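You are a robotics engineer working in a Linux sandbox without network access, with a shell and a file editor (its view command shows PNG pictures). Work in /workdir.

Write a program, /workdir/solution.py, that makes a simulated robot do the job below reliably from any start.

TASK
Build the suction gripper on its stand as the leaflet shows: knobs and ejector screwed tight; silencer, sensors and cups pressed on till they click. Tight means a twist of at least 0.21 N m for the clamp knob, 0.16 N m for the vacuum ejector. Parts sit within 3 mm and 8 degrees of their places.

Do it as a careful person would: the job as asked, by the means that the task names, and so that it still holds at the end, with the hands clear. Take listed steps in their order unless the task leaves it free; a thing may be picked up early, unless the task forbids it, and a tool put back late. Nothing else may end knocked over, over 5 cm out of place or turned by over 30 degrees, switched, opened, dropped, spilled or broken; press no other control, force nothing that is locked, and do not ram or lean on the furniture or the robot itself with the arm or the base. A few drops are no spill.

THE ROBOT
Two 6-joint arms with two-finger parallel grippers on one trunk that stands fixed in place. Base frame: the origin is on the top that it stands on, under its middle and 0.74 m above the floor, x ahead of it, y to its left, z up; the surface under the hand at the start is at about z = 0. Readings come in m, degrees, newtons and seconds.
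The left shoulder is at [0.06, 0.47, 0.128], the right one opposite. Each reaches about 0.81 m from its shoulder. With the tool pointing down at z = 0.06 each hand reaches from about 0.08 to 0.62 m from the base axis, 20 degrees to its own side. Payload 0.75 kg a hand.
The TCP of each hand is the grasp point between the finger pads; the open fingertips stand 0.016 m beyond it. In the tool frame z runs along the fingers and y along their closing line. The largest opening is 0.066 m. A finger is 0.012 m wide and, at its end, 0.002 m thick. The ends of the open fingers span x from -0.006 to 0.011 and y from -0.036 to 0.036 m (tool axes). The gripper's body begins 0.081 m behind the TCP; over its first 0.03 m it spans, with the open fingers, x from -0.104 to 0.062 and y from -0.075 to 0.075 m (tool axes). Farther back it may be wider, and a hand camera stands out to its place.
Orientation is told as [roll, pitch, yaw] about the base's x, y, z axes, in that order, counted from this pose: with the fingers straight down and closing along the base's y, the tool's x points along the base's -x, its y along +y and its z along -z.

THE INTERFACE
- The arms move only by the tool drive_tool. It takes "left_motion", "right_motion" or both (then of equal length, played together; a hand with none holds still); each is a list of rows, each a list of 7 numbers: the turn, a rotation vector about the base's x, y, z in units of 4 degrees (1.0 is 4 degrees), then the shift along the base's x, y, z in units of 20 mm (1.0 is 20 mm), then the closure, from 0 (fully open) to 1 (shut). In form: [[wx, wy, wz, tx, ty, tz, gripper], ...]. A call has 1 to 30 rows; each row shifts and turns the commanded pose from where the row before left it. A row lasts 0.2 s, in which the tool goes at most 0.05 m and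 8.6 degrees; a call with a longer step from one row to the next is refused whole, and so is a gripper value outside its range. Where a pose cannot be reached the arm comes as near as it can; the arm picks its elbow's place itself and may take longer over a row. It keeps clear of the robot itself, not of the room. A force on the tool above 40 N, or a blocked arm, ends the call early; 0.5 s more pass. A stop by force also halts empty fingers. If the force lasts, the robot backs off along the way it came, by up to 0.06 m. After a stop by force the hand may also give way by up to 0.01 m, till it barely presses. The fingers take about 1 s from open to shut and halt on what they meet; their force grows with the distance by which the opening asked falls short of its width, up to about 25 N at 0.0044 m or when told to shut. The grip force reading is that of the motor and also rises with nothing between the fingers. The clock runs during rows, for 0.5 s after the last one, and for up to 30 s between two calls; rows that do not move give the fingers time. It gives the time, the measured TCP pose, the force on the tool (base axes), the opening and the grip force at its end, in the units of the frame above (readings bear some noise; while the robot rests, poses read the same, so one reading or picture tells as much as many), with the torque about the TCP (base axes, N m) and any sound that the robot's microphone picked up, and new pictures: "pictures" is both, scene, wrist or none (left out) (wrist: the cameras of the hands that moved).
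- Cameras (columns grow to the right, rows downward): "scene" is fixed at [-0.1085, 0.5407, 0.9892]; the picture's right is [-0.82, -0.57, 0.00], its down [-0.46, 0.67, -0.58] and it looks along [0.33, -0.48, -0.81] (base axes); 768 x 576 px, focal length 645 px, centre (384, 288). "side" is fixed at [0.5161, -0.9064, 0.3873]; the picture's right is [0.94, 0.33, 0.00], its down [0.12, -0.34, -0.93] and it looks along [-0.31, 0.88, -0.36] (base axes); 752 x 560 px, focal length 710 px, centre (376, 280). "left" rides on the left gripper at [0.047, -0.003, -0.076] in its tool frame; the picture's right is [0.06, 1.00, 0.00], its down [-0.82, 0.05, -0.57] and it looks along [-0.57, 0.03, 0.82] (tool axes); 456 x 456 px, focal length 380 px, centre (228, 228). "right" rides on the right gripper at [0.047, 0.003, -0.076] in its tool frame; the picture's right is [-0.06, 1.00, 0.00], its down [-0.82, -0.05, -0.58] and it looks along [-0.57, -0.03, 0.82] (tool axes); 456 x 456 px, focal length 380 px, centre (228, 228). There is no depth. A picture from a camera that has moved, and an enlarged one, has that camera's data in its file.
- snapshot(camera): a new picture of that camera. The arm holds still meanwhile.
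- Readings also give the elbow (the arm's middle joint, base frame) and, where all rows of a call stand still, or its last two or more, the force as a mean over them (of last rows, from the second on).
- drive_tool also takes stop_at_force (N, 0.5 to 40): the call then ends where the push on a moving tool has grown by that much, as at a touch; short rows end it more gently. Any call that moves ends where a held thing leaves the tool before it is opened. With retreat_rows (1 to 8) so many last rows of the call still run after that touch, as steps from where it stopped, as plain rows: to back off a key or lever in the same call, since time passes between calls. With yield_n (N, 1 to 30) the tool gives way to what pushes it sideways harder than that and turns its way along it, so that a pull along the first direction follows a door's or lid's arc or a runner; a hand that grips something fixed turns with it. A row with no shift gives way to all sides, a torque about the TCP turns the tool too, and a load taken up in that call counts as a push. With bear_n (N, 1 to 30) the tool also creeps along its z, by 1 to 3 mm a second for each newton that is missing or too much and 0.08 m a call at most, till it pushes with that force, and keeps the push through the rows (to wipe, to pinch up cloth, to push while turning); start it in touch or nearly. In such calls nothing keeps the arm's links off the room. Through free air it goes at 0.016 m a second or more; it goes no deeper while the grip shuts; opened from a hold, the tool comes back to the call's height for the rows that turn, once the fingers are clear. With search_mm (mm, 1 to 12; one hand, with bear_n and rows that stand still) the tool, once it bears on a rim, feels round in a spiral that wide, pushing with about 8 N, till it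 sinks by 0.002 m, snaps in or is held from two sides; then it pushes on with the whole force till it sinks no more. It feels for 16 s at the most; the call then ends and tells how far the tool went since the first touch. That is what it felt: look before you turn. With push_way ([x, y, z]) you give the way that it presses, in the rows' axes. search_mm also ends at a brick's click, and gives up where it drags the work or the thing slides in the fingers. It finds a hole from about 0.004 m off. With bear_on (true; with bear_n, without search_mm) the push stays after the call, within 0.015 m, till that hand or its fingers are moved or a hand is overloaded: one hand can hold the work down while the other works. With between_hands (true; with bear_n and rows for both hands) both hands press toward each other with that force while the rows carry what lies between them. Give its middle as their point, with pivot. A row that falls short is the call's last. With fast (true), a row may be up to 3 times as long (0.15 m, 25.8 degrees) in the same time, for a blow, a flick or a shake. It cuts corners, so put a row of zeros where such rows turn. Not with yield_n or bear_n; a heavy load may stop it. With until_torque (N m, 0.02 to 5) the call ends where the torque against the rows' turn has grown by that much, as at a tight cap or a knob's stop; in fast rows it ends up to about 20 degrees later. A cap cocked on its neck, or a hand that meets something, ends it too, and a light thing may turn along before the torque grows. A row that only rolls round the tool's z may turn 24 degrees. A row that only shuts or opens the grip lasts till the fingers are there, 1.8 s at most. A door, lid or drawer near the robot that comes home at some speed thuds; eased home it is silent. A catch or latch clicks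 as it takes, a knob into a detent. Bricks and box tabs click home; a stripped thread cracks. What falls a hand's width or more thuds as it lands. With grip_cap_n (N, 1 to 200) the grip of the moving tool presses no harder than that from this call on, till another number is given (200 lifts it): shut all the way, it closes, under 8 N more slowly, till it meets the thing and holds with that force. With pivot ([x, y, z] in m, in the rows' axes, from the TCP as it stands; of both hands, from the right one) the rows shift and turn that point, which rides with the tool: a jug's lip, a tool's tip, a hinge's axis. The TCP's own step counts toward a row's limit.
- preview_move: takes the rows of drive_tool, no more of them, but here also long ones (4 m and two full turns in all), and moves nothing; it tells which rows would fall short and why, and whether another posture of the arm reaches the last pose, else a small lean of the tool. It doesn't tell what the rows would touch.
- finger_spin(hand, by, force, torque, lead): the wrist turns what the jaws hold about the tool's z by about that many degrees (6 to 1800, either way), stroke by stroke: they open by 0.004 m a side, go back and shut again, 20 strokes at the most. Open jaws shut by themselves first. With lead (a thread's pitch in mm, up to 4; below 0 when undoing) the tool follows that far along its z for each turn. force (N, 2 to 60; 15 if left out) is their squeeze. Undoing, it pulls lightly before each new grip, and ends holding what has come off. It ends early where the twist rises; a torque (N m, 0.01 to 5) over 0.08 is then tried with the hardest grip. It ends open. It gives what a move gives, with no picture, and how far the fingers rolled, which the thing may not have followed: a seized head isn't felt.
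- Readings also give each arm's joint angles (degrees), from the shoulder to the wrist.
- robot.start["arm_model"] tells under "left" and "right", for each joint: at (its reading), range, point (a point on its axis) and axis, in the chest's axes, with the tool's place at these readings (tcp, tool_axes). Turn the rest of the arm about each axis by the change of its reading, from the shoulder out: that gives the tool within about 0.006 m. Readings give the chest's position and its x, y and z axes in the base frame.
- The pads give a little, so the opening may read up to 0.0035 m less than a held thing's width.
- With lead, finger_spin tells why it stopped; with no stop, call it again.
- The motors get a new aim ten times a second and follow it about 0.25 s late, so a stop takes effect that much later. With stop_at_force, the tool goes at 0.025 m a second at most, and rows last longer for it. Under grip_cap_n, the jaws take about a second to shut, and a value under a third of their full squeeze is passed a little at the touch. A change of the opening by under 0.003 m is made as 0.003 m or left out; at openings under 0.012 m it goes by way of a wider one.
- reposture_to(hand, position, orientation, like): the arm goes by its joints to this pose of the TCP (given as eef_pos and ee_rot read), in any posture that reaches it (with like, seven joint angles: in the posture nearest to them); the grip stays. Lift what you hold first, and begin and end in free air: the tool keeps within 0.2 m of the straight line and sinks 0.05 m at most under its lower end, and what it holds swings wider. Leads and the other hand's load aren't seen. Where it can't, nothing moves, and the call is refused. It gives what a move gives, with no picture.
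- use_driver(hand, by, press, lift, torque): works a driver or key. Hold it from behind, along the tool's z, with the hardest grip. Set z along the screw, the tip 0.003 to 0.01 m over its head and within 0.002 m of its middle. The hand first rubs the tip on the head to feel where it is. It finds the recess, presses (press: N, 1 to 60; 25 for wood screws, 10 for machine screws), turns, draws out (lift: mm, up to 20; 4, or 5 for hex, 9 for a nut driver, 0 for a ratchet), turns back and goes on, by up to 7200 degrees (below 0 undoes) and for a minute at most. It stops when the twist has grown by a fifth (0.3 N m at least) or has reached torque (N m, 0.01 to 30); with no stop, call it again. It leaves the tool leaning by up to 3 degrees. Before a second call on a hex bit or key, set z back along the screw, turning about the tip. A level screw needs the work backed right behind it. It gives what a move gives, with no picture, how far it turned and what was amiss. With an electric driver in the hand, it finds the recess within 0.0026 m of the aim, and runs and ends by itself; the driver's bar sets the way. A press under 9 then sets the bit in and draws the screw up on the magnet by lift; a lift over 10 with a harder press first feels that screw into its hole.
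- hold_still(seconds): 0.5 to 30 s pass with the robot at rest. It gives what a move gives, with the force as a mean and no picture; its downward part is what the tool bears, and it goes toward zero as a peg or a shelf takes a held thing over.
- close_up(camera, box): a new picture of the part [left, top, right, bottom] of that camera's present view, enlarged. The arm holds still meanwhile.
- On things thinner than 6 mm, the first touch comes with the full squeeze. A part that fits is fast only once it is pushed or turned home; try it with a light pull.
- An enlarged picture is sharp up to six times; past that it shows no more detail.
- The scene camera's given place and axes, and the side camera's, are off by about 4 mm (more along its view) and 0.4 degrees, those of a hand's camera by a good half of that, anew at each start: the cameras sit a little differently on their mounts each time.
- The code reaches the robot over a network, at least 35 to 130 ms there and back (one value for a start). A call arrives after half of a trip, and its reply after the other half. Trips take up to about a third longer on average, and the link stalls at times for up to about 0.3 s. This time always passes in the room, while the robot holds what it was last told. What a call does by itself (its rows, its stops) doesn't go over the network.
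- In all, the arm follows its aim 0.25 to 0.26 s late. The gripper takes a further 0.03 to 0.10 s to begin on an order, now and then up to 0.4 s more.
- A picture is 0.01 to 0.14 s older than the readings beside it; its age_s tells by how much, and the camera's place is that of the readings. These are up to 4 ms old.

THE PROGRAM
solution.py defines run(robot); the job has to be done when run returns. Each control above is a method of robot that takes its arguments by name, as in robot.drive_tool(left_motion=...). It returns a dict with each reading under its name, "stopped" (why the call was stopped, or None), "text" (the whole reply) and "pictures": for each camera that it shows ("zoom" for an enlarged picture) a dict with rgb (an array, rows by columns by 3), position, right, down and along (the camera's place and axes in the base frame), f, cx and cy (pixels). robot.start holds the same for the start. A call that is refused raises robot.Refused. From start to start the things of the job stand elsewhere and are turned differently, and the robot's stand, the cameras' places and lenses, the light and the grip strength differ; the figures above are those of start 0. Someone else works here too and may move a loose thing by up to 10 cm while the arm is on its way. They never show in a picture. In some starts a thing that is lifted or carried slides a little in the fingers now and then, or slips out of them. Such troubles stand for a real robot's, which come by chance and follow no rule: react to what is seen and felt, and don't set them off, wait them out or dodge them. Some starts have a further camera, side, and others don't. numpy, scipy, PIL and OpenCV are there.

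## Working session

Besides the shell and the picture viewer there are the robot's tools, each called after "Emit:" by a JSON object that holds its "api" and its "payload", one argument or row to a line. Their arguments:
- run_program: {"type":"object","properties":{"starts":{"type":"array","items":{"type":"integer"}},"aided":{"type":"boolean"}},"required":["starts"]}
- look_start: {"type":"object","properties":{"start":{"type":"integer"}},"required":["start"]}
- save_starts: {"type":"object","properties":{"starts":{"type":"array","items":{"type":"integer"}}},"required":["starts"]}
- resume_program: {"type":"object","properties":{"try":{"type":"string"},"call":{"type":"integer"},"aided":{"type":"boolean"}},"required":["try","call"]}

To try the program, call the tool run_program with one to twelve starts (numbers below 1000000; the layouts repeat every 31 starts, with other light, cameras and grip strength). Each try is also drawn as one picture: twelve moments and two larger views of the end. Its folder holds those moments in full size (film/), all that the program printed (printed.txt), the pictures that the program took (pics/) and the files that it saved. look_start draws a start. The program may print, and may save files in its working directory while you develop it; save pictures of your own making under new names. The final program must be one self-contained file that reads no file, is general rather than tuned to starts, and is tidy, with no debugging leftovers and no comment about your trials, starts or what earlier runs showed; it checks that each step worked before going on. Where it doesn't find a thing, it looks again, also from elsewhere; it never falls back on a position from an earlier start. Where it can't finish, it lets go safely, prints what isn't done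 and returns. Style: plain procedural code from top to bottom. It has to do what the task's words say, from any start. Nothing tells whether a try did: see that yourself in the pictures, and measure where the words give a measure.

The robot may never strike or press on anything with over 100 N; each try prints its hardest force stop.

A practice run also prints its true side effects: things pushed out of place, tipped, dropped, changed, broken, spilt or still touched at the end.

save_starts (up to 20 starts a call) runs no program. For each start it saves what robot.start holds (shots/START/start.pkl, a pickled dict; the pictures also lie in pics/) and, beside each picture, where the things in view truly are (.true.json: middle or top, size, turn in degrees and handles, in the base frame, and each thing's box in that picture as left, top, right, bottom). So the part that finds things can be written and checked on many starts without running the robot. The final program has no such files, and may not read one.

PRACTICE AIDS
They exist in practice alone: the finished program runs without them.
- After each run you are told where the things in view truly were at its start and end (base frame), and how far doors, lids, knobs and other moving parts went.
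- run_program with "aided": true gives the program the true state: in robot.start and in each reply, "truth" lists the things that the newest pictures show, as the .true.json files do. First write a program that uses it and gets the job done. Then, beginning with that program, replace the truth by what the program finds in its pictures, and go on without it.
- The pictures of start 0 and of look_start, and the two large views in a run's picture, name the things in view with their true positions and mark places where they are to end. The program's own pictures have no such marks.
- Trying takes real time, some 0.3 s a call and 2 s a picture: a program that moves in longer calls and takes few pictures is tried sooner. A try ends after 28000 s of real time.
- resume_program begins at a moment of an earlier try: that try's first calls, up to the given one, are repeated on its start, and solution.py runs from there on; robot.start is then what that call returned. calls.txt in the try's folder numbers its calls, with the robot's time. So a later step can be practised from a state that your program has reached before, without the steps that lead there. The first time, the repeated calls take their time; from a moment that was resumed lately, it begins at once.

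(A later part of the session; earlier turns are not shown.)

```bash
cd /workdir && cat src/k_plan.py src/l_pick.py
```

```text
# ---------------------------------------------------------------- choosing grasps

# The leaflet's steps: the kind of part, the step that carries it (None: the stand) and its place there (mm).
STEPS = ([("spine", None, (0, 0, 36))]
         + [("cross arm", 0, (0, 85 * s, 20)) for s in PAIR] + [("knob", 0, (0, 85 * s, 32)) for s in PAIR]
         + [("ejector", 0, (0, 0, 20)), ("silencer", 5, (0, 0, 30))] + [("sensor", 0, (0, 44 * s, 9)) for s in PAIR]
         + [(kind, arm, (58 * s, 0, z)) for kind, z in (("spring", 16), ("cup", 43)) for arm in (1, 2) for s in PAIR])
SCREWED, PRESSED = ("knob", "ejector"), ("silencer", "sensor", "cup")
SPOTS = np.array([(x, y, 0) for x in np.arange(0.07, 0.52, 0.02) for y in np.arange(-0.46, 0.47, 0.02)])
RELAY = 3.0    # the cost of setting a part down and taking it again, against that of an awkward grasp


def seat_pose(step):
    _, carrier, place = STEPS[step]
    under = S["stand"] if carrier is None else S["built"][carrier]["T"] if carrier in S["built"] else seat_pose(carrier)
    return under @ pose(np.array(place) * MM)


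def still_to_come():
    return [{"kind": STEPS[step][0], "T": seat_pose(step)} for step in range(len(STEPS)) if step not in S["built"]]


def hold_pose(kind, hold, spin=0.0):
    """A part's pose in the tool's frame."""
    lean, height, depth, swivel = hold
    across = 0 if kind in SCREWED and lean == 0 else 3.8 * MM
    return pose((across, 0, 0.016 - depth), rot_z(swivel) @ rot_y(np.pi - lean) @ rot_z(spin)) @ pose((0, 0, -height))


def endways(in_hand):
    return abs(in_hand[1, 2]) > 0.7


def span(kind, in_hand):
    """A part's width between the fingers."""
    if endways(in_hand):
        return np.ptp(KINDS[kind]["skin"][:, 2])
    by_neck = kind == "cup" and apply(inv(in_hand), [0.004, 0, 0.012])[2] < 0.009
    return 0.018 if by_neck else KINDS[kind]["width"]


def levelled(kind, T):
    """The same pose of a round part, turned about its axis till its y is level."""
    if KINDS[kind]["spins"] or tilt_of(T) < 0.2 or tilt_of(T) > np.pi - 0.2:
        return T
    return pose(T[:3, 3], rot_z(np.arctan2(T[1, 2], T[0, 2])) @ rot_y(tilt_of(T)))


def spins_of(kind, T, hold):
    """The turns about a lying part's axis from which a hold can be taken, each with its cost."""
    if KINDS[kind]["spins"]:
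        return [(spin, 0) for spin in KINDS[kind]["spins"]]
    if abs(T[2, 2]) > 0.98:
        return [(spin * DEG, 0) for spin in range(0, 360, 60 if kind == "knob" else 15)]
    cants = (0, 25, -25) if hold in KINDS[kind]["spare"] else (0,)
    return [((spin + cant) * DEG, abs(cant) / 40) for spin in (0, 180) for cant in cants]


def lowest(kind, T):
    return apply(T, KINDS[kind]["skin"])[:, 2].min()


def backed(T, far):
    return shifted(T, -far * T[:3, 2])


def hand_cost(space, side, T, widths, floor, rise=0.03, graze=0.0):
    """How awkward it is to have the hand at a pose and to get there, and the best opening; None if it can't be.
    The fingers' sloping backs may graze things by so much."""
    q = reach(side, T)
    if q is None or reach(side, shifted(T, rise * EZ)) is None or reach(side, backed(T, 0.05)) is None:
        return None
    if apply(T, finger_points(widths[0]))[:, 2].min() < floor + 0.4 * MM:
        return None
    body = min(body_gap(space, side, T, q), body_gap(space, side, backed(T, 0.05), q))
    if body < 0.004:
        return None
    gaps = []
    for width in widths:
        points = np.vstack([apply(backed(T, back), finger_points(width)) for back in (0, 0.018)])
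        points[:, 2] = np.maximum(points[:, 2], floor + 0.009)
        gaps.append(min(distance(space, points) + graze, 0.007, 0.3 * foot_gap(T, width) + 0.002))
    if max(gaps) < 0.3 * MM:
        return None
    failed = sum(s == side and alike_poses(T, tried, 0.015, 12 * DEG) for s, tried in S["failed"])
    strain = 4 * failed + max(0, 42 * DEG - q[2]) * 3 + max(0, 35 * DEG - q[4]) * 3 + 0.1 * abs(q[5]) + 0.1 * abs(q[3])
    return 0.002 / max(gaps) + 0.008 / body + strain, widths[int(np.argmax(gaps))]


def best_pick(space, side, kind, T, hold, near=None):
    """The handiest way to take a lying part by a hold: cost, its pose in the hand and the opening. None if there is none."""
    T = levelled(kind, T)
    floor = lowest(kind, T)
    options = []
    for spin, cost in spins_of(kind, T, hold):
        in_hand = hold_pose(kind, hold, spin)
        widths = np.minimum(span(kind, in_hand) + np.array([15, 10, 6]) * MM, OPEN)
        found = hand_cost(space, side, T @ inv(in_hand), widths, floor, graze=2 * MM * (hold in KINDS[kind]["spare"]))
        if found:
            apart = 0 if near is None else np.linalg.norm(rotvec(near @ in_hand @ inv(T)))
            options.append((found[0] + cost + apart, in_hand, found[1]))
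    return min(options, key=lambda o: o[0], default=None)


def best_put(space, side, kind, in_hand, targets, rise=0.03):
    """The handiest of some poses to bring a held part to: cost, that pose and the opening to let go with."""
    options = []
    for T in targets:
        floor = lowest(kind, T)
        found = hand_cost(space, side, T @ inv(in_hand), span(kind, in_hand) + np.array([12, 7]) * MM, floor, rise)
        if found:
            options.append((found[0], T, found[1]))
    return min(options, key=lambda o: o[0], default=None)


def turned(kind, T):
    """All poses that leave a part the same as at T."""
    return [T @ pose(R=rot_z(a)) for a in ((0, np.pi) if KINDS[kind]["spins"] else np.arange(0, 360, 15) * DEG)]


def alike(kind, T, in_hand):
    """The poses like T in which a held part can be set down."""
    if abs(T[2, 2]) > 0.98:
        return turned(kind, T)
    if endways(in_hand):
        return [T @ pose(R=rot_z(-np.arctan2(in_hand[2, 1], in_hand[2, 0])))]
    closing = in_hand[1, :3]
    return [T @ pose(R=rot_z(a + np.arctan2(closing[0], closing[1]))) for a in (0, np.pi)]


def hold_cost(kind, hold):
    if hold in KINDS[kind]["spare"]:
        return 6 + 2 * hold[3] + 100 * abs(hold[1] - KINDS[kind]["model"]["middle"][2])
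    deepest = max(h[2] for h in KINDS[kind]["holds"] if h[:2] == hold[:2])
    return 1.5 * abs(hold[0]) + (0.8 if hold[2] < deepest else 0)


def first_spin(kind):
    return (KINDS[kind]["spins"] or (0,))[0]


def finishes(step):
    """The hands and holds that can bring a part to its seat, each with its cost."""
    kind = STEPS[step][0]
    space, out = room(), []
    for side in SIDES:
        for hold in KINDS[kind]["holds"]:
            if abs(hold[0]) <= (0 if kind in SCREWED else 61 * DEG):
                put = best_put(space, side, kind, hold_pose(kind, hold, first_spin(kind)), turned(kind, seat_pose(step)),
                               KINDS[kind]["entry"] + 0.025)
                if put:
                    out.append((put[0] + hold_cost(kind, hold), side, hold))
    return sorted(out)


def any_grasp(kind):
    return sorted((hold_cost(kind, hold), side, hold) for side in SIDES for hold in KINDS[kind]["holds"]
                  if abs(hold[0]) <= 61 * DEG)


def best_way(space, kind, T, ends, bar=1e3):
    """The cheapest pick that suits one of some (cost, hand, hold): a plan, or None."""
    best = None
    for cost, side, hold in ends:
        if cost + 0.5 >= (best["cost"] if best else bar):
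            break
        pick = best_pick(space, side, kind, T, hold)
        if pick and cost + pick[0] < (best["cost"] if best else bar):
            best = {"cost": cost + pick[0], "side": side, "hold": hold, "in_hand": pick[1], "width": pick[2]}
    return best


def lay_downs(kind, spot, tilt):
    if tilt == 0 and not KINDS[kind]["spins"]:
        return [resting(kind, spot, 0, 0)]
    return [resting(kind, spot, yaw * DEG, tilt) for yaw in range(0, 180 if tilt == 0 else 360, 30)]


def free_spots(part, sides):
    """Clear places on the table that the given hands reach, the handiest first."""
    space = room(part, more=still_to_come())
    wanted = KINDS[part["kind"]]["width"] / 2 + 0.035
    out = []
    for spot in SPOTS:
        far = [np.linalg.norm((spot - SHOULDER[side])[:2]) for side in sides]
        if max(far) < 0.66 and min(far) > 0.24:
            gap = distance(space, spot[None] + 0.008 * EZ, far=wanted)
            if gap > wanted - 0.022:
                out.append((40 * (wanted - gap) + sum(12 * max(0, f - 0.5) for f in far)
                            + np.linalg.norm(spot - middle(part)) + np.linalg.norm(spot - S["stand"][:3, 3]), spot))
    return [spot for _, spot in sorted(out, key=lambda o: o[0])]


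def best_relay(part, ends, bar=1e3):
    """The cheapest way to set a part down where one of some (cost, hand, hold) can take it: a plan, or None."""
    kind = part["kind"]
    here, clear, later = room(), room(part), room(part, more=still_to_come())
    picks = []
    for group in ("holds", "spare"):
        if not picks or picks[0][0] > 3.5:
            found = [(side, hold, best_pick(here, side, kind, part["T"], hold)) for side in SIDES for hold in KINDS[kind][group]]
            picks += [(pick[0] + 0.4 * hold_cost(kind, hold), side, hold, pick) for side, hold, pick in found if pick]
            picks.sort(key=lambda p: p[0])
    best = None
    for tilt in ([0.0] if 0 in KINDS[kind]["rests"] else []) + ([np.pi / 2] if not KINDS[kind]["spins"] else []):
        for giver, taker in {(p[1], e[1]) for p in picks for e in ends}:
            tried, hits = [], 0
            for spot in free_spots(part, {giver, taker}):
                if hits >= 2 or len(tried) >= 14:
                    break
                if any(np.linalg.norm(spot - other) < 0.03 for other in tried):
                    continue
                tried.append(spot)
                for T in lay_downs(kind, spot, tilt):
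                    limit = (best["cost"] if best else bar) - RELAY - picks[0][0] - 0.5 - tilt
                    if distance(later, apply(T, KINDS[kind]["skin"])) < 0.01:
                        continue
                    then = best_way(later, kind, T, [e for e in ends if e[1] == taker], limit)
                    for cost, side, hold, pick in picks if then else ():
                        put = side == giver and best_put(clear, side, kind, pick[1], alike(kind, T, pick[1]))
                        if put:
                            hits += 1
                            cost += put[0] + then["cost"] + RELAY + tilt
                            if cost < (best["cost"] if best else bar):
                                best = {"cost": cost, "side": side, "hold": hold, "in_hand": pick[1], "width": pick[2],
                                        "spot": T}
                            break
    return best


def plan_to_clear(part):
    plan = best_relay(part, any_grasp(part["kind"]))
    return plan and dict(plan, part=part)


def plan_to_make_room(shapes, but):
    """A plan that takes away the nearest loose part round some placed shapes, or None."""
    space = solids(shapes)
    gaps = [(distance(space, apply(p["T"], KINDS[p["kind"]]["skin"]), far=0.05), p) for p in loose() if p is not but]
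    plans = (plan_to_clear(p) for gap, p in sorted(gaps, key=lambda g: g[0]) if gap < 0.04)
    return next((plan for plan in plans if plan), None)


def plan_for(step):
    """Which part to take for a step, how, and whether to set it down on the way: a plan, or None."""
    kind, ends, space = STEPS[step][0], finishes(step), room()
    if not ends:
        return plan_to_make_room([(KINDS[kind]["bulk"], seat_pose(step))], None)
    parts = sorted(loose(kind), key=lambda p: -p["merit"])[:sum(p["kind"] == kind for p in still_to_come())]
    best = None
    for part in parts:
        plan = best_way(space, kind, part["T"], ends, best["cost"] if best else 1e3)
        best = dict(plan, part=part) if plan else best
    for goal in (ends, any_grasp(kind)):
        for part in parts:
            if not best or goal is ends and best["cost"] > RELAY + ends[0][0] + 1.7:
                plan = best_relay(part, goal, best["cost"] if best else 1e3)
                best = dict(plan, part=part) if plan else best
    for part in parts:
        best = best or plan_to_make_room([placed_shape(part)], part)
    return best


def hemmed_in(part):
    """Whether a part lies where the growing gripper would cover it or keep the hands from it."""
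    kind, later = part["kind"], still_to_come()
    if (abs(apply(inv(S["stand"]), middle(part))[:2]) > (0.14, 0.18)).any() or KINDS[kind]["spins"]:
        return False
    near = distance(solids([placed_shape(p) for p in later]), apply(part["T"], KINDS[kind]["skin"])) < 0.012
    return near or best_way(room(more=later), kind, part["T"], any_grasp(kind), 3.2 + tilt_of(part["T"])) is None

# ---------------------------------------------------------------- picking up and setting down

HOVER = 0.065


def around(part):
    return middle(part) + KINDS[part["kind"]]["model"]["radius"] * np.vstack([np.eye(3), -np.eye(3)])


def examine(view, part):
    """Find out from an enlarged picture how a loose part lies. Gives the part, or None if it is not there."""
    kind, K = part["kind"], KINDS[part["kind"]]
    was = middle(part)
    detect(view)
    near = [p for p in loose(kind) if np.linalg.norm(middle(p) - was) < 0.03]
    if not near:
        return None
    part = min(near, key=lambda p: np.linalg.norm(middle(p) - was))
    views = [view]
    if not K["spins"]:
        views = [zoom(view, around(part))]
        views.insert(0, halved(views[0]))
        survey_maps(views[0])
    best = identify_anew(views[0], part, tries=6)
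    if not best or best["merit"] < 0.4:
        lose(part)
        return None
    others = in_the_way(views, K["model"], best["T"], [part])
    lean = 1.0 if K["spins"] else 3.0
    T, agree = fit(views, K["model"], best["T"], lying_belief(kind, best["T"], 3, lean), others, (5, 4, 3, 2, 1.5, 1.5))[:2]
    part.update(best, T=T)
    if kind == "silencer":
        orient(views[1], part)
    note('examine', kind, middle(part) * 1000, tilt_of(T) / DEG, 'merit', best["merit"], 'agree', agree, 'moved', (middle(part) - was) * 1000)
    return part


def look_for_hole(part):
    """Look at the lying silencer's ends until it is plain which of them has the hole."""
    heading = np.arctan2(part["T"][1, 2], part["T"][0, 2])
    sides = sorted(SIDES, key=lambda side: np.linalg.norm(SHOULDER[side] - middle(part)) - 0.2 * (side == S["busy"]))
    for side, end in [(side, end) for side in sides for end in ((0, 180), (180,), (0,))]:
        yaws = heading + np.add.outer(end, [0, 15, -15]).ravel() * DEG
        view = look(side, middle(part), (0.17, 0.22, 0.28), yaws, (0.55, 0.45, 0.7))
        part = examine(view, part) if view else part
        if not part or "hole" in part:
            return
    part["hole"] = -part["T"][:3, 2]


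def feel(views, side):
    """Measure how the held part sits in the hand. Gives how well the pictures agree."""
    part, tool = S["held"][side], views[0]["tool"]
    model, mean = KINDS[part["kind"]]["model"], tool @ part["in_hand"]
    centre = apply(tool, [0.004, 0, 0.01])
    prior = belief(centre, (2, 0.6, 1.5), (1.5, 5, 1.5), tool[:3, :3])
    starts = [mean] + [T for pitch in (-14, -7, 0, 7, 14) for _, T in slide(
        views[0], model, nudged(mean, centre, np.r_[0, 0, 0, pitch * DEG * tool[:3, 1]]), 24)]
    fits = [fit(views[:1], model, T, prior, mean=mean) for T in starts]
    T = max(fits, key=lambda f: f[1] + (0.04 if f is fits[0] else 0))[0]
    T, agree = fit(views, model, T, prior, reaches=(4, 3, 2, 1.5, 1.2), mean=mean)[:2]
    change = inv(tool) @ T @ inv(part["in_hand"])
    note('feel', part["kind"], 'agree', agree, 'shift', (apply(change, [0.004, 0, 0.01]) - [0.004, 0, 0.01]) * 1000, 'turn', rotvec(change) / DEG)
    if agree > 0.4:
        part["in_hand"] = inv(tool) @ T
        update_hands()
    return agree


def close_on(side, part, in_hand, width):
    """From just before a part, go in and shut the fingers on it. True if they hold it."""
    kind, grasp = part["kind"], part["T"] @ inv(in_hand)
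    settle(side, backed(grasp, 0.018), 1.5 * MM, tries=2)
    straight(side, backed(grasp, 0.004), 0.007)
    straight(side, grasp, 0.004)
    settle(side, grasp, 1.0 * MM, tries=3)
    note('grasp miss', miss(side, grasp) * 1000, S["reply"][side + "_force"])
    grip(side, 0)
    note('gripped', opening(side) * 1000, S["reply"][side + "_grasp_force"], miss(side, grasp) * 1000)
    if not -(0.016 if kind == "cup" else 0.006) < opening(side) - span(kind, in_hand) < 0.004 or opening(side) < 0.007:
        S["failed"].append((side, grasp))
        let_go(side, width)
        return False
    off = apply(inv(S["at"][side]) @ grasp, [0, 0, 0.01]) - [0, 0, 0.01]
    part["in_hand"] = shifted(in_hand, off * [1, 0, 1])
    S["held"][side] = part
    update_hands()
    return True


def pick_up(plan):
    """Look at the plan's part from close by and take it. False if it has to be planned anew."""
    side, part = plan["side"], plan["part"]
    kind, model = part["kind"], KINDS[part["kind"]]["model"]
    before = levelled(kind, part["T"]) @ inv(plan["in_hand"])
    S["trying"] = side, before
    view = view_from(side, backed(before, HOVER if reach(side, backed(before, HOVER)) is not None else 0.05))
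    part = examine(view, part)
    pick = part and best_pick(room(), side, kind, part["T"], plan["hold"], near=before)
    if not pick or not alike_poses(levelled(kind, part["T"]) @ inv(pick[1]), before, 0.025, 35 * DEG):
        return False
    _, in_hand, width = pick
    part["T"] = levelled(kind, part["T"])
    grasp = part["T"] @ inv(in_hand)
    set_opening(side, width)
    path = line(side, S["at"][side], backed(grasp, 0.045)) + line(side, backed(grasp, 0.045), backed(grasp, 0.022), 0.012)
    closer = hand_view(side, follow(side, path, rest=1, pictures="wrist")["pictures"][side])
    survey_maps(closer)
    others = in_the_way([closer], model, part["T"], [part])
    T, agree = fit([closer], model, part["T"], lying_belief(kind, part["T"], 2), others)[:2]
    note('closer', agree, (T[:3, 3] - part["T"][:3, 3]) * 1000, showing(closer, kind, T, others))
    if agree < 0.3 or showing(closer, kind, T, others)[1] < 0.1:
        straight(side, backed(grasp, 0.05))
        lose(part)
        return False
    part["T"] = shifted(part["T"], apply(T, model["middle"]) - middle(part))
    if not close_on(side, part, in_hand, width):
        lose(part)
        return False
    reply = straight(side, shifted(S["at"][side], 0.03 * EZ), 0.012, rest=1, pictures="wrist")
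    feel([hand_view(side, reply["pictures"][side])], side)
    return True


def release_width(side):
    """The opening that frees the held part and keeps the fingers clear of what stands round it."""
    part, space = S["held"][side], room()
    widths = np.minimum(span(part["kind"], part["in_hand"]) + np.array([12, 9, 6]) * MM, OPEN)
    return max(widths, key=lambda width: min(finger_gap(space, S["at"][side], width), 0.002))


def let_go(side, width, back=HOVER):
    """Open the fingers and draw the hand back. Gives the view from there."""
    grip(side, width)
    S["held"][side] = None
    here = S["at"][side]
    while reach(side, backed(here, back), 0) is None and back > 0.03:
        back -= 0.005
    path = line(side, here, backed(here, 0.025), 0.01) + line(side, backed(here, 0.025), backed(here, back))
    return hand_view(side, follow(side, path, rest=1, pictures="wrist")["pictures"][side])


def set_down(side, spot):
    """Lay the held part on the table, as at the pose spot or turned about its axis."""
    part = S["held"][side]
    kind = part["kind"]
    put = best_put(room(), side, kind, part["in_hand"], alike(kind, spot, part["in_hand"]))
    if not put:
        raise RuntimeError("the %s cannot be set down" % kind)
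    _, T, width = put
    reply = travel(side, shifted(T @ inv(part["in_hand"]), 0.03 * EZ), rest=1, pictures="wrist")
    feel([hand_view(side, reply["pictures"][side])], side)
    goal = T @ inv(part["in_hand"])
    straight(side, shifted(goal, 0.006 * EZ), 0.01)
    straight(side, shifted(goal, 0.001 * EZ), 0.004)
    straight(side, shifted(goal, -0.0015 * EZ), 0.003)
    note('down', miss(side, goal) * 1000, S["reply"][side + "_force"])
    view = let_go(side, width)
    part.update(T=T, grain=1.0, hole=-T[:3, 2])
    detect(view)
```

```bash
cd /workdir && cat src/m_seat.py src/n_main.py dev/exp9.py
```

```text
# ---------------------------------------------------------------- building

PITCH = {"knob": 1.15 * MM, "ejector": 1.35 * MM}
# How high over its place a part may stop when a light push has put it on its seat.
CATCH = {"knob": 10 * MM, "ejector": 8.5 * MM, "silencer": 5 * MM, "sensor": 7 * MM, "cup": 5 * MM}


def carrier_of(step):
    """The shape and the pose of what a step's part goes on."""
    carrier = STEPS[step][1]
    if carrier is None:
        return STAND, S["stand"]
    return KINDS[S["built"][carrier]["kind"]]["model"], S["built"][carrier]["T"]


def sight_seat(view, side, step):
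    """Measure the held part and its seat in the same pictures. Gives the seat's pose."""
    part, seat = S["held"][side], seat_pose(step)
    K = KINDS[part["kind"]]
    views = [view]
    if not K["spins"]:
        views.append(zoom(view, np.vstack([apply(part["T"], K["skin"]), apply(seat, K["skin"] * [1, 1, 0.4])])))
    feel(views, side)
    model, T = carrier_of(step)
    things = [thing for thing in in_the_way(views, model, T) if thing[1] is not T]
    found, agree, count, _ = fit(views, model, T, belief(seat[:3, 3], (1.2, 1.2, 0.5), (0.3, 0.3, 0.7)), things)
    out = found @ inv(T) @ seat if agree > 0.45 and count > 25 else seat
    note('seat', agree, count, (out[:3, 3] - seat[:3, 3]) * 1000, rotvec(out @ inv(seat)) / DEG)
    return out


def aligned(kind, seat, T):
    """The pose on a seat that is nearest to a part's pose."""
    local = inv(seat) @ T
    spin = np.arctan2(local[1, 0] - local[0, 1], local[0, 0] + local[1, 1])
    return seat @ pose(R=rot_z(np.round(spin / np.pi) * np.pi if KINDS[kind]["spins"] else spin))


def over_seat(side, seat, height):
    """The tool's pose that holds its part so high over a seat."""
    part = S["held"][side]
    return shifted(aligned(part["kind"], seat, part["T"]), height * seat[:3, 2]) @ inv(part["in_hand"])


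def off_seat(side, seat):
    return apply(inv(seat), S["held"][side]["T"][:3, 3])


def bring_over(side, step):
    """Carry the held part to just over its seat and line it up. Gives the seat's pose."""
    part = S["held"][side]
    kind, entry = part["kind"], KINDS[part["kind"]]["entry"]
    put = best_put(room(), side, kind, part["in_hand"], turned(kind, seat_pose(step)), entry + 0.025)
    if not put:
        raise RuntimeError("the %s does not lie right in the hand" % kind)
    reply = travel(side, shifted(put[1] @ inv(part["in_hand"]), (entry + 0.025) * EZ), rest=1, pictures="wrist")
    seat = sight_seat(hand_view(side, reply["pictures"][side]), side, step)
    straight(side, over_seat(side, seat, entry + 0.012), 0.006)
    reply = straight(side, over_seat(side, seat, entry + 0.006), 0.003, rest=1, pictures="wrist")
    seat = sight_seat(hand_view(side, reply["pictures"][side]), side, step)
    for height in (0.0035, 0.002, 0.0015, 0.001, 0.001):
        straight(side, over_seat(side, seat, entry + height), 0.003)
        off = off_seat(side, seat)
        note('at', height * 1000, off * 1000, tilt_of(inv(seat) @ part["T"]) / DEG)
        if np.hypot(*off[:2]) < 0.5 * MM and off[2] < entry + 0.003:
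            break
    return seat


def bear_down(side, step, seat, force, **options):
    """Push the held part down on its seat. Gives the seat's pose as it is then seen."""
    reply = push(side, -seat[:3, 2], force, pictures="wrist", **options)
    note('pushed', force, off_seat(side, seat) * 1000, reply[side + "_force"], told(reply))
    seat = sight_seat(hand_view(side, reply["pictures"][side]), side, step)
    note('seen', off_seat(side, seat) * 1000, tilt_of(inv(seat) @ S["held"][side]["T"]) / DEG)
    part = S["held"][side]
    part["clicked"] = part.get("clicked") or heard(reply, "click")
    return seat


def heard(reply, sound):
    return any(sound in line for line in reply["text"].lower().split("\n") if "sound" in line or "hear" in line)


def screw(side, seat):
    """Turn the held part down its thread, stroke by stroke. True once it is tight."""
    kind, height = S["held"][side]["kind"], off_seat(side, seat)[2]
    width = KINDS[kind]["width"] + 0.014
    for _ in range(18):
        by, stopped = roll(side, 162 * DEG - S["q"][side][5], until_torque=0.12)
        height = max(height - PITCH[kind] * by / (2 * np.pi), 0)
        note('roll', by / DEG, height * 1000, off_seat(side, seat) * 1000, opening(side) * 1000, twist(side))
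        grip(side, width)
        roll(side, -60 * DEG * ((S["q"][side][5] + 162 * DEG) // (60 * DEG)))
        note('back', off_seat(side, seat) * 1000)
        settle(side, over_seat(side, seat, height), 0.8 * MM, tries=3)
        grip(side, 0)
        if stopped:
            by, stopped = roll(side, 36 * DEG, 1.5 * DEG, until_torque=0.3)
            note('tighten', by / DEG, stopped, opening(side) * 1000, twist(side))
            if stopped:
                return True
    return False


def twist(side):
    return np.array(S["reply"][side + "_wrist_torque"]) @ arm_pose(S["q"][side])[:3, 2]


def inspect(view, step):
    """Measure a built-in part. Gives how high it sits over its place; None if it is not on its seat."""
    part = S["built"][step]
    kind, K = part["kind"], KINDS[part["kind"]]
    seat = aligned(kind, seat_pose(step), part["T"])
    views = [view] if K["spins"] else [view, zoom(view, apply(seat, K["skin"]), 25)]
    others = in_the_way(views, K["model"], seat, [part])
    fits = []
    for spin in range(0, 60, 10) if kind == "knob" else (0,):
        mean = seat @ pose(R=rot_z(spin * DEG))
        fits += [fit(views, K["model"], shifted(mean, rise * EZ), belief(seat[:3, 3], (1, 1, 6), (2, 2, 4)), others, mean=mean)
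                 for rise in np.arange(0, K["entry"], 0.004)[:2 if kind == "knob" else 4]]
    T, agree = max(fits, key=lambda f: f[1])[:2]
    survey_maps(view)
    note('inspect', kind, agree, apply(inv(seat), T[:3, 3]) * 1000, rotvec(inv(seat) @ T) / DEG, showing(view, kind, T, others))
    part["T"] = T if not K["spins"] or seat[:3, 0] @ seat_pose(step)[:3, 0] > 0 else T @ pose(R=rot_z(np.pi))
    return apply(inv(seat), T[:3, 3])[2]


def slip_on(side, step):
    """Push the held part lightly onto its seat, feeling round if it catches on the rim. Gives the seat's pose."""
    part = S["held"][side]
    kind, entry = part["kind"], KINDS[part["kind"]]["entry"]
    for _ in range(3):
        seat = bring_over(side, step)
        for options in ({"rows": 5 + int(entry / 0.003)}, {"search_mm": 3}, {"search_mm": 3}):
            seat = bear_down(side, step, seat, 6, **options)
            off = off_seat(side, seat)
            if off[2] < CATCH.get(kind, 2 * MM) and np.hypot(*off[:2]) < 0.003:
                part["seated"], S["built"][step] = True, part
                return seat
            if "search_mm" in options and off[2] > entry - 0.002:
                break
        straight(side, over_seat(side, seat, entry + 0.015), 0.006)
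    raise RuntimeError("the %s does not go on its seat" % kind)


def put_on(side, step):
    part = S["held"][side]
    kind = part["kind"]
    seat = slip_on(side, step)
    checkpoint()
    if kind in SCREWED:
        screw(side, seat)
    if kind in PRESSED:
        for force in (10, 15, 21, 30):
            if not part["clicked"]:
                seat = bear_down(side, step, seat, force, rows=8)
    view = let_go(side, release_width(side))
    inspect(view, step)


# ---------------------------------------------------------------- the job

def hunt(kind):
    """Look round until a loose part of a kind is known: first where it was lost, then everywhere, ever closer."""
    for far in (0.3, 0.3, 0.24):
        search(SIDES, lambda: loose(kind), far)
        if loose(kind):
            return
        S["unseen"] = S["open_cells"].copy()
    raise RuntimeError("no %s is to be found" % kind)


def find_hole():
    for part in loose("silencer"):
        if "hole" not in part:
            look_for_hole(part)


def carry_out(plan):
    """Take a plan's part, and set it down if the plan says so. True if it is now in the hand."""
    note('plan', plan["part"]["kind"], plan['side'], round(plan['hold'][0] / DEG), plan['hold'][2], round(plan['cost'], 2), 'spot' in plan and plan['spot'][:3, 3].round(3).tolist())
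    if not pick_up(plan):
        return False
    if "spot" in plan:
        set_down(plan["side"], plan["spot"])
    return "spot" not in plan


def clear_site():
    """Move away the parts that lie where the gripper is to be built."""
    for _ in range(14):
        find_hole()
        plans = (plan_to_clear(part) for part in loose() if hemmed_in(part))
        plan = next((plan for plan in plans if plan), None)
        if not plan:
            return
        carry_out(plan)


def fetch(step):
    """Get a step's part into a hand that can build it in. Gives that hand."""
    kind = STEPS[step][0]
    for _ in range(12):
        find_hole()
        if not loose(kind):
            hunt(kind)
            continue
        plan = plan_for(step)
        if not plan:
            raise RuntimeError("no hand can take the %s" % kind)
        if carry_out(plan):
            return plan["side"]
    raise RuntimeError("the %s could not be picked up" % kind)


def put_aside(side):
    """Lay a held part on a free place of the table."""
    part = S["held"][side]
    kind, space = part["kind"], room(more=still_to_come())
    for spot in free_spots(part, [side])[:60:3]:
        for T in [T for tilt in KINDS[kind]["rests"] for T in lay_downs(kind, spot, tilt)]:
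            if distance(space, apply(T, KINDS[kind]["skin"])) > 0.01 and best_put(
                    room(), side, kind, part["in_hand"], alike(kind, T, part["in_hand"])):
                return set_down(side, T)
    raise RuntimeError("there is no place to set the %s down" % kind)


def recover():
    """After a mishap: lay down what a hand holds, or draw the empty hand back."""
    side = S["busy"]
    S["failed"].append(S["trying"])
    if S["held"][side] and S["held"][side]["seated"]:
        let_go(side, release_width(side))
    elif S["held"][side]:
        straight(side, shifted(S["at"][side], 0.035 * EZ), 0.01)
        put_aside(side)
    elif path_gap(room(), side, [inverse(side, S["at"][side])], OPEN) < 0.01:
        let_go(side, max(opening(side), 0.02))


def build(step):
    for _ in range(3):
        try:
            if step == 0:
                clear_site()
            if step not in S["built"]:
                put_on(fetch(step), step)
            return
        except RuntimeError as trouble:
            note('TROUBLE', trouble)
            recover()
    raise RuntimeError("the %s could not be built in" % STEPS[step][0])
GAIN=np.array([43,265,227,10.4,37,10.4])
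def torques(q,point,F):
    out=[]
    for j in range(6):
        d=np.zeros(6); d[j]=1e-6
        out.append((apply(arm_pose(q+d),point)-apply(arm_pose(q),point))@F/1e-6)
    return np.array(out)
def run(robot):
  try:
    restore(robot,'/workdir/runs/016_start0/cp_22.pkl')
    rec=[]
    space=room(); tip=np.array([.004,0,.016])
    todo=[('left',.33,0,0),('left',.5,40,0),('left',.42,0,45),('left',.42,90,45),('right',.4,-90,55),('right',.45,180,40)]
    for side,far,yaw,lean in todo:
        best=None
        for spot in SPOTS:
            r=np.linalg.norm((spot-SHOULDER[side])[:2])
            if abs(r-far)>.04: continue
            out=spot-SHOULDER[side]; T=tool_pose(spot,np.arctan2(out[1],out[0])+yaw*DEG,lean*DEG); T=shifted(T,spot-apply(T,tip))
            if reach(side,T) is None: continue
            g=min(distance(space,apply(T,finger_points(0)),far=.06),body_gap(space,side,T,inverse(side,T))+.02,foot_gap(T,0)+.02)
            if best is None or g>best[0]: best=g,T
        if not best: note('none'); continue
        T=best[1]; note(side,far,yaw,lean,best[0],T[:3,3])
        set_opening(side,0); travel(side,shifted(T,.03*EZ)); straight(side,shifted(T,.003*EZ),.01); straight(side,shifted(T,-.002*EZ),.003)
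        q0=S['q'][side]; aim=command(q0,S['lead'][side]); base=arm_angles(command(q0,np.zeros(6)))
        for F in ((0,0,-5),(0,0,-12),(0,0,-20),(0,0,-28),(5,0,-25),(-5,0,-25),(0,5,-25),(0,-5,-25),(0,0,-10),(0,0,0)):
            tau=torques(q0,tip,np.array(F,float))
            qc=base+tau/GAIN+SLACK*np.clip(tau/.5,-1,1)
            goal=arm_pose(qc)
            rows=[row(between(aim,goal,i/4),between(aim,goal,(i+1)/4),side) for i in range(4)]+[row(goal,goal,side)]*4
            r=drive(side,rows); aim=goal
            note(F,r.get(side+'_mean force'),r[side+'_wrist_torque'],(S['q'][side]-q0)/DEG,(apply(arm_pose(S['q'][side]),tip)-apply(arm_pose(q0),tip))*1000)
            rec.append((side,len(rec)//10,F,qc,S['q'][side],r.get(side+'_mean force'),r[side+'_wrist_torque'],base))
            if r['stopped']: break
        S['lead'][side]=np.zeros(6); S['aim'][side]=S['q'][side]
        straight(side,shifted(S['at'][side],.04*EZ))
    _pk.dump(rec,open('rec.pkl','wb'))
  except Exception: note(_tb.format_exc())
```

```bash
cd /workdir && cat src/i_find.py src/j_survey.py
```

```text
# ---------------------------------------------------------------- finding the parts

TABLE_TONE = np.array([0.53, 0.51, 0.44], np.float32)
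SURE = 0.55    # the merit from which on a part counts as found
BENCH_LOW, BENCH_HIGH = np.array([-0.12, -0.64]), np.array([0.66, 0.66])


def cover(view, things, colours=None, grow=0.0):
    """The pixels that some placed shapes fill, or their pieces of certain colours."""
    mask = np.zeros(view["free"].shape, np.uint8)
    for model, T in things:
        px, depth = project(view, apply(T, model["hulls"].reshape(-1, 3)))
        for corners, far, paint in zip(px.reshape(-1, 32, 2), depth.reshape(-1, 32), model["colour"]):
            if far.max() > 0.03 and (colours is None or paint in colours):
                hull = cv2.convexHull(np.clip(corners, -20000, 20000).round().astype(np.int32))
                cv2.fillConvexPoly(mask, hull, 1)
                cv2.polylines(mask, [hull], True, 1, 1 + 2 * int(min(grow * view["f"] / far.mean(), 50)))
    return mask > 0


def arm_shapes(view):
    """Rough shapes of the arms, without the forearm and hand that carry the camera."""
    things = []
    for side, q in view["arms"].items():
        elbow, wrist = apply(S["base"][side], arm_points(q + S["offsets"][side]))
        links = [(SHOULDER[side], elbow, 55), (elbow, wrist, 50), (wrist, forward(side, q)[:3, 3], 110)]
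        for a, b, radius in links[:1] if side == view.get("side") else links:
            R = turn(unit(np.cross(EZ, b - a)) * angle(EZ, b - a))
            things.append((shape(rod("robot", -30, np.linalg.norm(b - a) / MM + 30, radius)), pose(a, R)))
    return things


def survey_maps(view):
    """Add to a view where it shows the bench, how far that is, and which pixels have which part's colour."""
    if "paints" in view:
        return
    h, w = view["free"].shape
    v, u = np.mgrid[1.5:h:4, 1.5:w:4]
    ground = on_level(view, np.c_[u.ravel(), v.ravel()], 0.01)
    on_bench = ((ground[:, :2] > BENCH_LOW) & (ground[:, :2] < BENCH_HIGH)).all(1).reshape(u.shape)
    view["far"] = cv2.resize(np.minimum(project(view, ground)[1], 2).reshape(u.shape).astype(np.float32), (w, h))
    view["bench"] = (cv2.resize(on_bench.astype(np.uint8), (w, h)) > 0) & (view["free"] > 0) & ~cover(
        view, furniture() + arm_shapes(view), grow=0.004)
    rgb = cv2.GaussianBlur(view["rgb"].astype(np.float32) / 255, (0, 0), 0.8)
    bare = (view["bench"] & ~cover(view, fixtures(), grow=0.02))[::4, ::4]
    camera = view.get("side", "scene")
    if bare.mean() > 0.2 and view["far"][::4, ::4][bare].mean() * w / view["f"] > 0.2:
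        S["balance"][camera] = TABLE_TONE / np.median(rgb[::4, ::4][bare], axis=0)
    rgb *= S["balance"].get(camera, np.ones(3, np.float32))
    hue, sat, val = cv2.split(cv2.cvtColor(rgb, cv2.COLOR_RGB2HSV))
    cool = rgb[..., 2] / (rgb[..., 0] + 1e-3)
    view["paints"] = {
        "green": (hue > 110) & (hue < 175) & (sat > 0.35) & (val > 0.08),
        "blue": (hue > 195) & (hue < 230) & (sat > 0.42) & (val > 0.15),
        "red": ((hue < 14) | (hue > 345)) & (sat > 0.45) & (val > 0.12),
        "orange": (hue >= 14) & (hue < 34) & (sat > 0.62) & (val > 0.2),
        "yellow": (hue > 39) & (hue < 64) & (sat > 0.55) & (val > 0.12),
        "brass": (hue > 27) & (hue < 58) & (sat > 0.48),
        "white": (val > 0.52) & (sat < 0.2) & (cool > 0.91) & (cool < 1.06),
        "silver": (rgb.min(2) > 0.53) & (sat < 0.2) & (cool > 1.0) & ((cool < 1.13) | (val > 0.75)),
        "black": (val < 0.36) & ((sat < 0.3) | (val < 0.12)) | (val < 0.46) & (sat < 0.12) & (cool > 0.98)}


def in_the_way(views, model, T, but=()):
    """The shapes that may hide some of a placed shape."""
    things = fixtures() + [placed_shape(p) for p in S["parts"] if all(p is not b for b in but)]
    centres = np.array([apply(place, other["middle"]) for other, place in things])
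    room_for = np.array([other["radius"] for other, _ in things]) + model["radius"]
    near = np.zeros(len(things), bool)
    for view in views:
        eye, way = view["T"][:3, 3], apply(T, model["middle"]) - view["T"][:3, 3]
        along = np.clip((centres - eye) @ way / (way @ way), 0, 1)
        near |= np.linalg.norm(centres - eye - along[:, None] * way, axis=1) < room_for
    return [thing for thing, close in zip(things, near) if close]


def unhidden(view, P, others):
    """Which points a view shows, with some placed shapes in the way."""
    seen = in_sight(view, project(view, P)[0])
    for other, place in others:
        back = inv(place)
        seen[seen] = ~hidden(other, apply(back, view["T"][:3, 3]), apply(back, P[seen]))
    return seen


def showing(view, kind, T, others, colour=None):
    """What share of a part's coloured faces a view should show, and what share of that has their colour."""
    colour = colour or KINDS[kind]["colour"]
    P = KINDS[kind]["spots"][colour]
    P = apply(T, P[~hidden(KINDS[kind]["bulk"], apply(inv(T), view["T"][:3, 3]), P)] * [0.78, 0.78, 1])
    px = project(view, P)[0]
    seen = unhidden(view, P, others)
    u, v = px[seen].round().astype(int).T
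    seen[seen] = view["bench"][v, u]
    if not seen.any():
        return 0.0, 0.0
    u, v = px[seen].round().astype(int).T
    return seen.mean(), view["paints"][colour][v, u].mean()


def standing_out(view, kind, T):
    """What share of the pixels just round a part has another colour."""
    body = [(KINDS[kind]["bulk"], T)]
    rim = cover(view, body, grow=0.007) & ~cover(view, body, grow=0.003) & (view["free"] > 0)
    return 1 - view["paints"][KINDS[kind]["colour"]][rim].mean() if rim.any() else 0.0


def lying_belief(kind, T, shift=5.0, lean=1.0):
    """How a part that lies on something may differ from a pose: it can shift and turn, but hardly rise."""
    return belief(apply(T, KINDS[kind]["model"]["middle"]), (shift, shift, 0.8 * lean), (lean, lean, 12))


def guesses(view, kind, blob):
    """Poses at which a part could give a patch of its colour."""
    K = KINDS[kind]
    v, u = np.nonzero(blob)
    px = u.mean(), v.mean()
    if K["spins"]:
        flat = on_level(view, np.c_[u, v][::3], 0.016)
        way = np.linalg.svd(flat - flat.mean(0), full_matrices=False)[2][0]
        along = (flat - flat.mean(0)) @ way
        half = abs(K["skin"]).max()
        shifts = {round(s / 0.01) * 0.01 for s in (along.min() + half, along.max() - half)}
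        return [resting(kind, flat.mean(0) + s * way, np.arctan2(way[1], way[0]) + K["spins"][0] + d * DEG, 0)
                for s in shifts for d in (-10, -5, 0, 5, 10)]
    out = []
    for tilt in K["rests"]:
        level = abs(np.sin(tilt)) < 0.1
        for yaw in np.arange(0, 60, 15 if kind == "knob" else 60) if level else np.arange(0, 360, 20):
            T = resting(kind, on_level(view, px, 0.02)[0], yaw * DEG, tilt)
            for _ in range(2):
                spot = apply(T, K["spots"][K["colour"]].mean(0))
                T = resting(kind, apply(T, K["model"]["middle"]) + on_level(view, px, spot[2])[0] - spot, yaw * DEG, tilt)
            out.append(T)
    return out


def judge(view, kind, T, others, lean=1.0):
    """Fit a part to a view. Gives a part, with a merit (0 to 1) for how well the picture bears it out."""
    model = KINDS[kind]["model"]
    T, agree, count, _ = fit([view], model, T, lying_belief(kind, T, lean=lean), others)
    share, colour = showing(view, kind, T, others)
    plain = KINDS[kind]["colour"] in ("white", "silver", "black")
    colour = min(1.0, (3.5 if plain else 2) * colour)
    colour *= np.clip((standing_out(view, kind, T) - 0.3) / (0.3 if kind == "knob" else 0.6), 0, 1)
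    if kind in ("ejector", "sensor", "knob"):
        shown, brass = showing(view, kind, T, others, "brass")
        colour *= 1 - 0.5 * min(1.0, 3 * shown) * max(0.0, 1 - 3 * brass)
    merit = (1.3 * agree - 0.2 if plain else 0.3 + 0.7 * agree) * colour * min(1.0, 1.5 * share) * min(1.0, count / 24)
    return {"kind": kind, "T": T, "merit": merit, "evidence": (agree - 0.3) * count * colour,
            "grain": np.linalg.norm(T[:3, 3] - view["T"][:3, 3]) / view["f"] / max(share, 0.1), "seated": False}


def identify(view, kind, poses, but=(), tries=3):
    """The best fit from among some guesses."""
    model = KINDS[kind]["model"]
    others = in_the_way([view], model, poses[0], but)
    slid = []
    for guess in poses:
        radius = (0.011 if kind == "knob" else 0.006) * view["f"] / np.linalg.norm(guess[:3, 3] - view["T"][:3, 3])
        for score, T in slide(view, model, guess, radius):
            centre = apply(T, model["middle"])
            level = on_level(view, project(view, centre)[0], apply(guess, model["middle"])[2])[0]
            slid.append((score, round(tilt_of(T), 1), shifted(T, level - centre)))
    slid.sort(key=lambda s: -s[0])
    firsts = {tilt: k for k, (_, tilt, _) in reversed(list(enumerate(slid)))}
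    chosen = [T for k, (score, _, T) in enumerate(slid) if k < tries or (k in firsts.values() and score > 0.6 * slid[0][0])]
    return max((judge(view, kind, T, others) for T in chosen), key=lambda p: p["evidence"], default=None)


def identify_anew(view, part, tries=3):
    """The best fit round a known part's place, whichever way it may lie."""
    kind = part["kind"]
    blob = view["paints"][KINDS[kind]["colour"]] & view["bench"] & cover(view, [placed_shape(part)], grow=0.009)
    return identify(view, kind, [part["T"]] + (guesses(view, kind, blob) if blob.sum() > 30 else []), [part], tries)


def orient(view, part):
    """Settle which end of the silencer has the hole: by the end that faces the camera, else as it was seen before."""
    T, model = part["T"], KINDS["silencer"]["model"]
    eye = apply(inv(T), view["T"][:3, 3])
    end = 0.024 * EZ * (eye[2] > 0)
    inner, outer = (apply(T, CIRCLE * radius + end) for radius in (0.002, 0.0062))
    plain = abs(unit(eye - end)[2]) > 0.58 and np.linalg.norm(eye) < 0.0009 * view["f"] and part["merit"] > SURE
    if plain and unhidden(view, outer, in_the_way([view], model, T, [part])).all():
        inner, outer = (view["tone"][(*project(view, P)[0].round().astype(int).T[::-1], 0)] for P in (inner, outer))
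        dark = np.percentile(inner, 25) < 0.72 * np.median(outer)
        part["hole"] = T[:3, 2] * (-1 if dark == (eye[2] < 0) else 1)
    along = part.get("hole", np.zeros(3)) @ T[:3, 2]
    if along > 0.7:
        part["T"] = T @ pose(0.024 * EZ, rot_y(np.pi))
    elif along > -0.7:
        part.pop("hole", None)


def loose(kind=None):
    return [p for p in others_than() if not p["seated"] and kind in (None, p["kind"])]


def forget(part):
    S["parts"] = [p for p in S["parts"] if p is not part]


def lose(part):
    """Forget a part that is not where it was thought to be, and mark the bench round there for a new look."""
    forget(part)
    far = np.linalg.norm((CELLS - middle(part))[:, :2], axis=1)
    S["unseen"] = np.maximum(S["unseen"], S["open_cells"] * 6 * np.exp(-(far / 0.11) ** 2))


def overlap(a, b):
    hulls = KINDS[b["kind"]]["bulk"]["hulls"]
    inside = (0.5 * (hulls + hulls.mean(1, keepdims=True))).reshape(-1, 3)
    return distance(solids([placed_shape(a)]), apply(b["T"], inside)) < -0.001


def review(view):
    """Improve the loose parts' poses by a closer view, and drop those that are no longer there."""
    for part in loose():
        kind, grain = part["kind"], np.linalg.norm(middle(part) - view["T"][:3, 3]) / view["f"]
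        others = in_the_way([view], KINDS[kind]["model"], part["T"], [part])
        share, colour = showing(view, kind, part["T"], others)
        if share < 0.6 or grain > 0.0013 or grain / share > 0.8 * part["grain"] and colour > 0.4 and part["merit"] > 0.68:
            continue
        again = identify(view, kind, [part["T"]], [part])
        if not again or again["merit"] < 0.68:
            again = identify_anew(view, part)
        merit = again["merit"] if again else 0
        if merit > max(0.45, (0.8 if grain / share < part["grain"] else 1.1) * part["merit"]):
            part.update(again)
        elif part["merit"] < SURE and merit < 0.3:
            forget(part)
        elif merit < 0.1 or merit < 0.3 and grain / share < part["grain"]:
            lose(part)


def detect(view):
    """Bring the list of parts up to date with a view."""
    survey_maps(view)
    review(view)
    for kind in ("cross arm", "cup", "ejector", "sensor", "spring", "spine", "silencer", "knob"):
        K = KINDS[kind]
        known = cover(view, [placed_shape(p) for p in S["parts"]], grow=0.003)
        known |= cover(view, fixtures(), (K["colour"], "steel", "white"), 0.003)
        mask = (view["paints"][K["colour"]] & view["bench"] & ~known & (view["far"] < 0.0014 * view["f"]))
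        mask = cv2.morphologyEx(mask.astype(np.uint8), cv2.MORPH_CLOSE, np.ones((3, 3), np.uint8))
        for _ in range(K["count"] + 3):
            if sum(p["kind"] == kind and p["merit"] > SURE + 0.1 for p in S["parts"]) >= K["count"]:
                break
            thick = cv2.distanceTransform(mask, cv2.DIST_L2, 3) * view["far"] / view["f"]
            v, u = np.unravel_index(thick.argmax(), thick.shape)
            if thick[v, u] < 0.2 * K["width"]:
                break
            labels = cv2.connectedComponents(mask)[1]
            blob = np.zeros_like(mask)
            cv2.circle(blob, (int(u), int(v)), int(K["model"]["radius"] * 1.2 * view["f"] / view["far"][v, u]), 1, -1)
            blob = (labels == labels[v, u]) & ((blob > 0) | bool(K["spins"]))
            part = identify(view, kind, guesses(view, kind, blob))
            mask[blob] = 0
            if part and part["merit"] > 0.4:
                rivals = [p for p in S["parts"] if overlap(p, part) or overlap(part, p)]
                if all(any(p is q for q in loose()) and p["merit"] < part["merit"] for p in rivals):
                    for rival in rivals:
                        forget(rival)
                    S["parts"].append(part)
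                    mask[cover(view, [placed_shape(part)], grow=0.003)] = 0
    for part in loose("silencer"):
        orient(view, part)

# ---------------------------------------------------------------- looking round

CELLS = np.array([(x, y, 0.02) for x in np.arange(-0.07, 0.63, 0.025) for y in np.arange(-0.6, 0.63, 0.025)])


def cells_shown(view, usable):
    """Which cells of the bench a camera shows from near enough and steeply enough."""
    way = CELLS - view["T"][:3, 3]
    far = np.linalg.norm(way, axis=1)
    return in_sight(dict(free=usable), project(view, CELLS)[0], 24) & (far < 0.44) & (-way[:, 2] > 0.6 * far)


def take_in(view):
    """Use a hand camera's view for the calibration, the list of parts and the record of what has been seen."""
    sight_fixtures(view)
    if sum(s[0] == view["side"] for s in S["sightings"]) >= 3:
        detect(view)
        shown = cells_shown(view, cv2.erode(view["bench"].astype(np.uint8), np.ones((25, 25), np.uint8)))
        shown[shown] = ~hidden(STAND, apply(inv(S["stand"]), view["T"][:3, 3]), apply(inv(S["stand"]), CELLS[shown]))
        S["unseen"][shown] = 0


def calibrate_arm(side):
    """Look at the stand from several sides until the arm's true pose is known."""
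    toward = np.arctan2(*(S["stand"][:3, 3] - SHOULDER[side])[1::-1])
    out = 1 if side == "left" else -1
    for turned, tilt, far in ((0, 0, 0.28), (60, -0.3, 0.24), (120, 0.2, 0.22), (40, 0.5, 0.2), (-20, 0.5, 0.2),
                              (-70, 0.2, 0.22), (-110, -0.3, 0.24), (-40, -0.3, 0.2)):
        yaws = toward + (turned * out + np.array([0, 15, -15, 30, -30])) * DEG
        view = look(side, apply(S["stand"], [0, 0.03 * out, 0.02]), (far, far + 0.04, far - 0.03), yaws,
                    (tilt, tilt + 0.2, tilt - 0.2))
        if view:
            S["lens"][side] = {"f": view["f"], "c": view["c"], "free": cv2.erode(view["free"], np.ones((31, 31), np.uint8))}
            find_fingers(side, dict(view, cx=view["c"][0] + 0.5, cy=view["c"][1] + 0.5))
            take_in(view)
    if sum(s[0] == side for s in S["sightings"]) < 3:
        raise RuntimeError("the %s hand's camera does not find the stand" % side)


def vantage_points(side, far):
    """Tool poses that look down on the bench, each with its joint angles and the cells that it shows."""
    out = []
    for x in np.arange(0.02, 0.6, 0.11):
        for y in np.arange(-0.55, 0.6, 0.11):
            for yaw in np.arange(0, 360, 45) * DEG:
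                for tilt in (-0.5, -0.2):
                    T = tool_pose((0, 0, 0), yaw, tilt)
                    camera = T @ S["mount"][side]
                    T[:3, 3] = np.array([x, y, 0]) - far * camera[:3, 2] - camera[:3, 3]
                    q = reach(side, T, 8 * DEG)
                    if q is not None:
                        lens = dict(S["lens"][side], T=T @ S["mount"][side])
                        out.append((side, T, q, cells_shown(lens, lens["free"])))
    return out


def search(sides, done, far=0.34):
    """Look over the cells not yet seen, the most telling view first, until done() or nothing is left."""
    points = [point for side in sides for point in vantage_points(side, far)]
    while points and not done():
        gains = [S["unseen"] @ shown / (1 + abs(q - S["q"][side]).max() + 2 * (side != S["busy"]))
                 for side, _, q, shown in points]
        side, T, q, shown = points.pop(int(np.argmax(gains)))
        if max(gains) < 0.8:
            return
        if path_gap(room(), side, [q], OPEN) > 0.02:
            S["unseen"][shown] *= 0.25
            take_in(view_from(side, T))


def all_found():
    return all(sum(p["kind"] == kind and p["merit"] > SURE for p in S["parts"]) >= K["count"]
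               for kind, K in KINDS.items())


def first_look():
    """Find the fixtures, calibrate both arms on the stand and list the parts."""
    for side in SIDES:
        park(side)
    find_fixtures()
    space = solids(furniture())
    S["open_cells"] = np.array([distance(space, cell[None]) > 0.008 for cell in CELLS], float)
    for side, half in (("right", CELLS[:, 1] < 0), ("left", CELLS[:, 1] >= 0)):
        S["unseen"] = S["open_cells"] * half
        calibrate_arm(side)
        search([side], all_found)
    S["unseen"] = S["open_cells"].copy()
    search(SIDES, all_found, 0.28)
```

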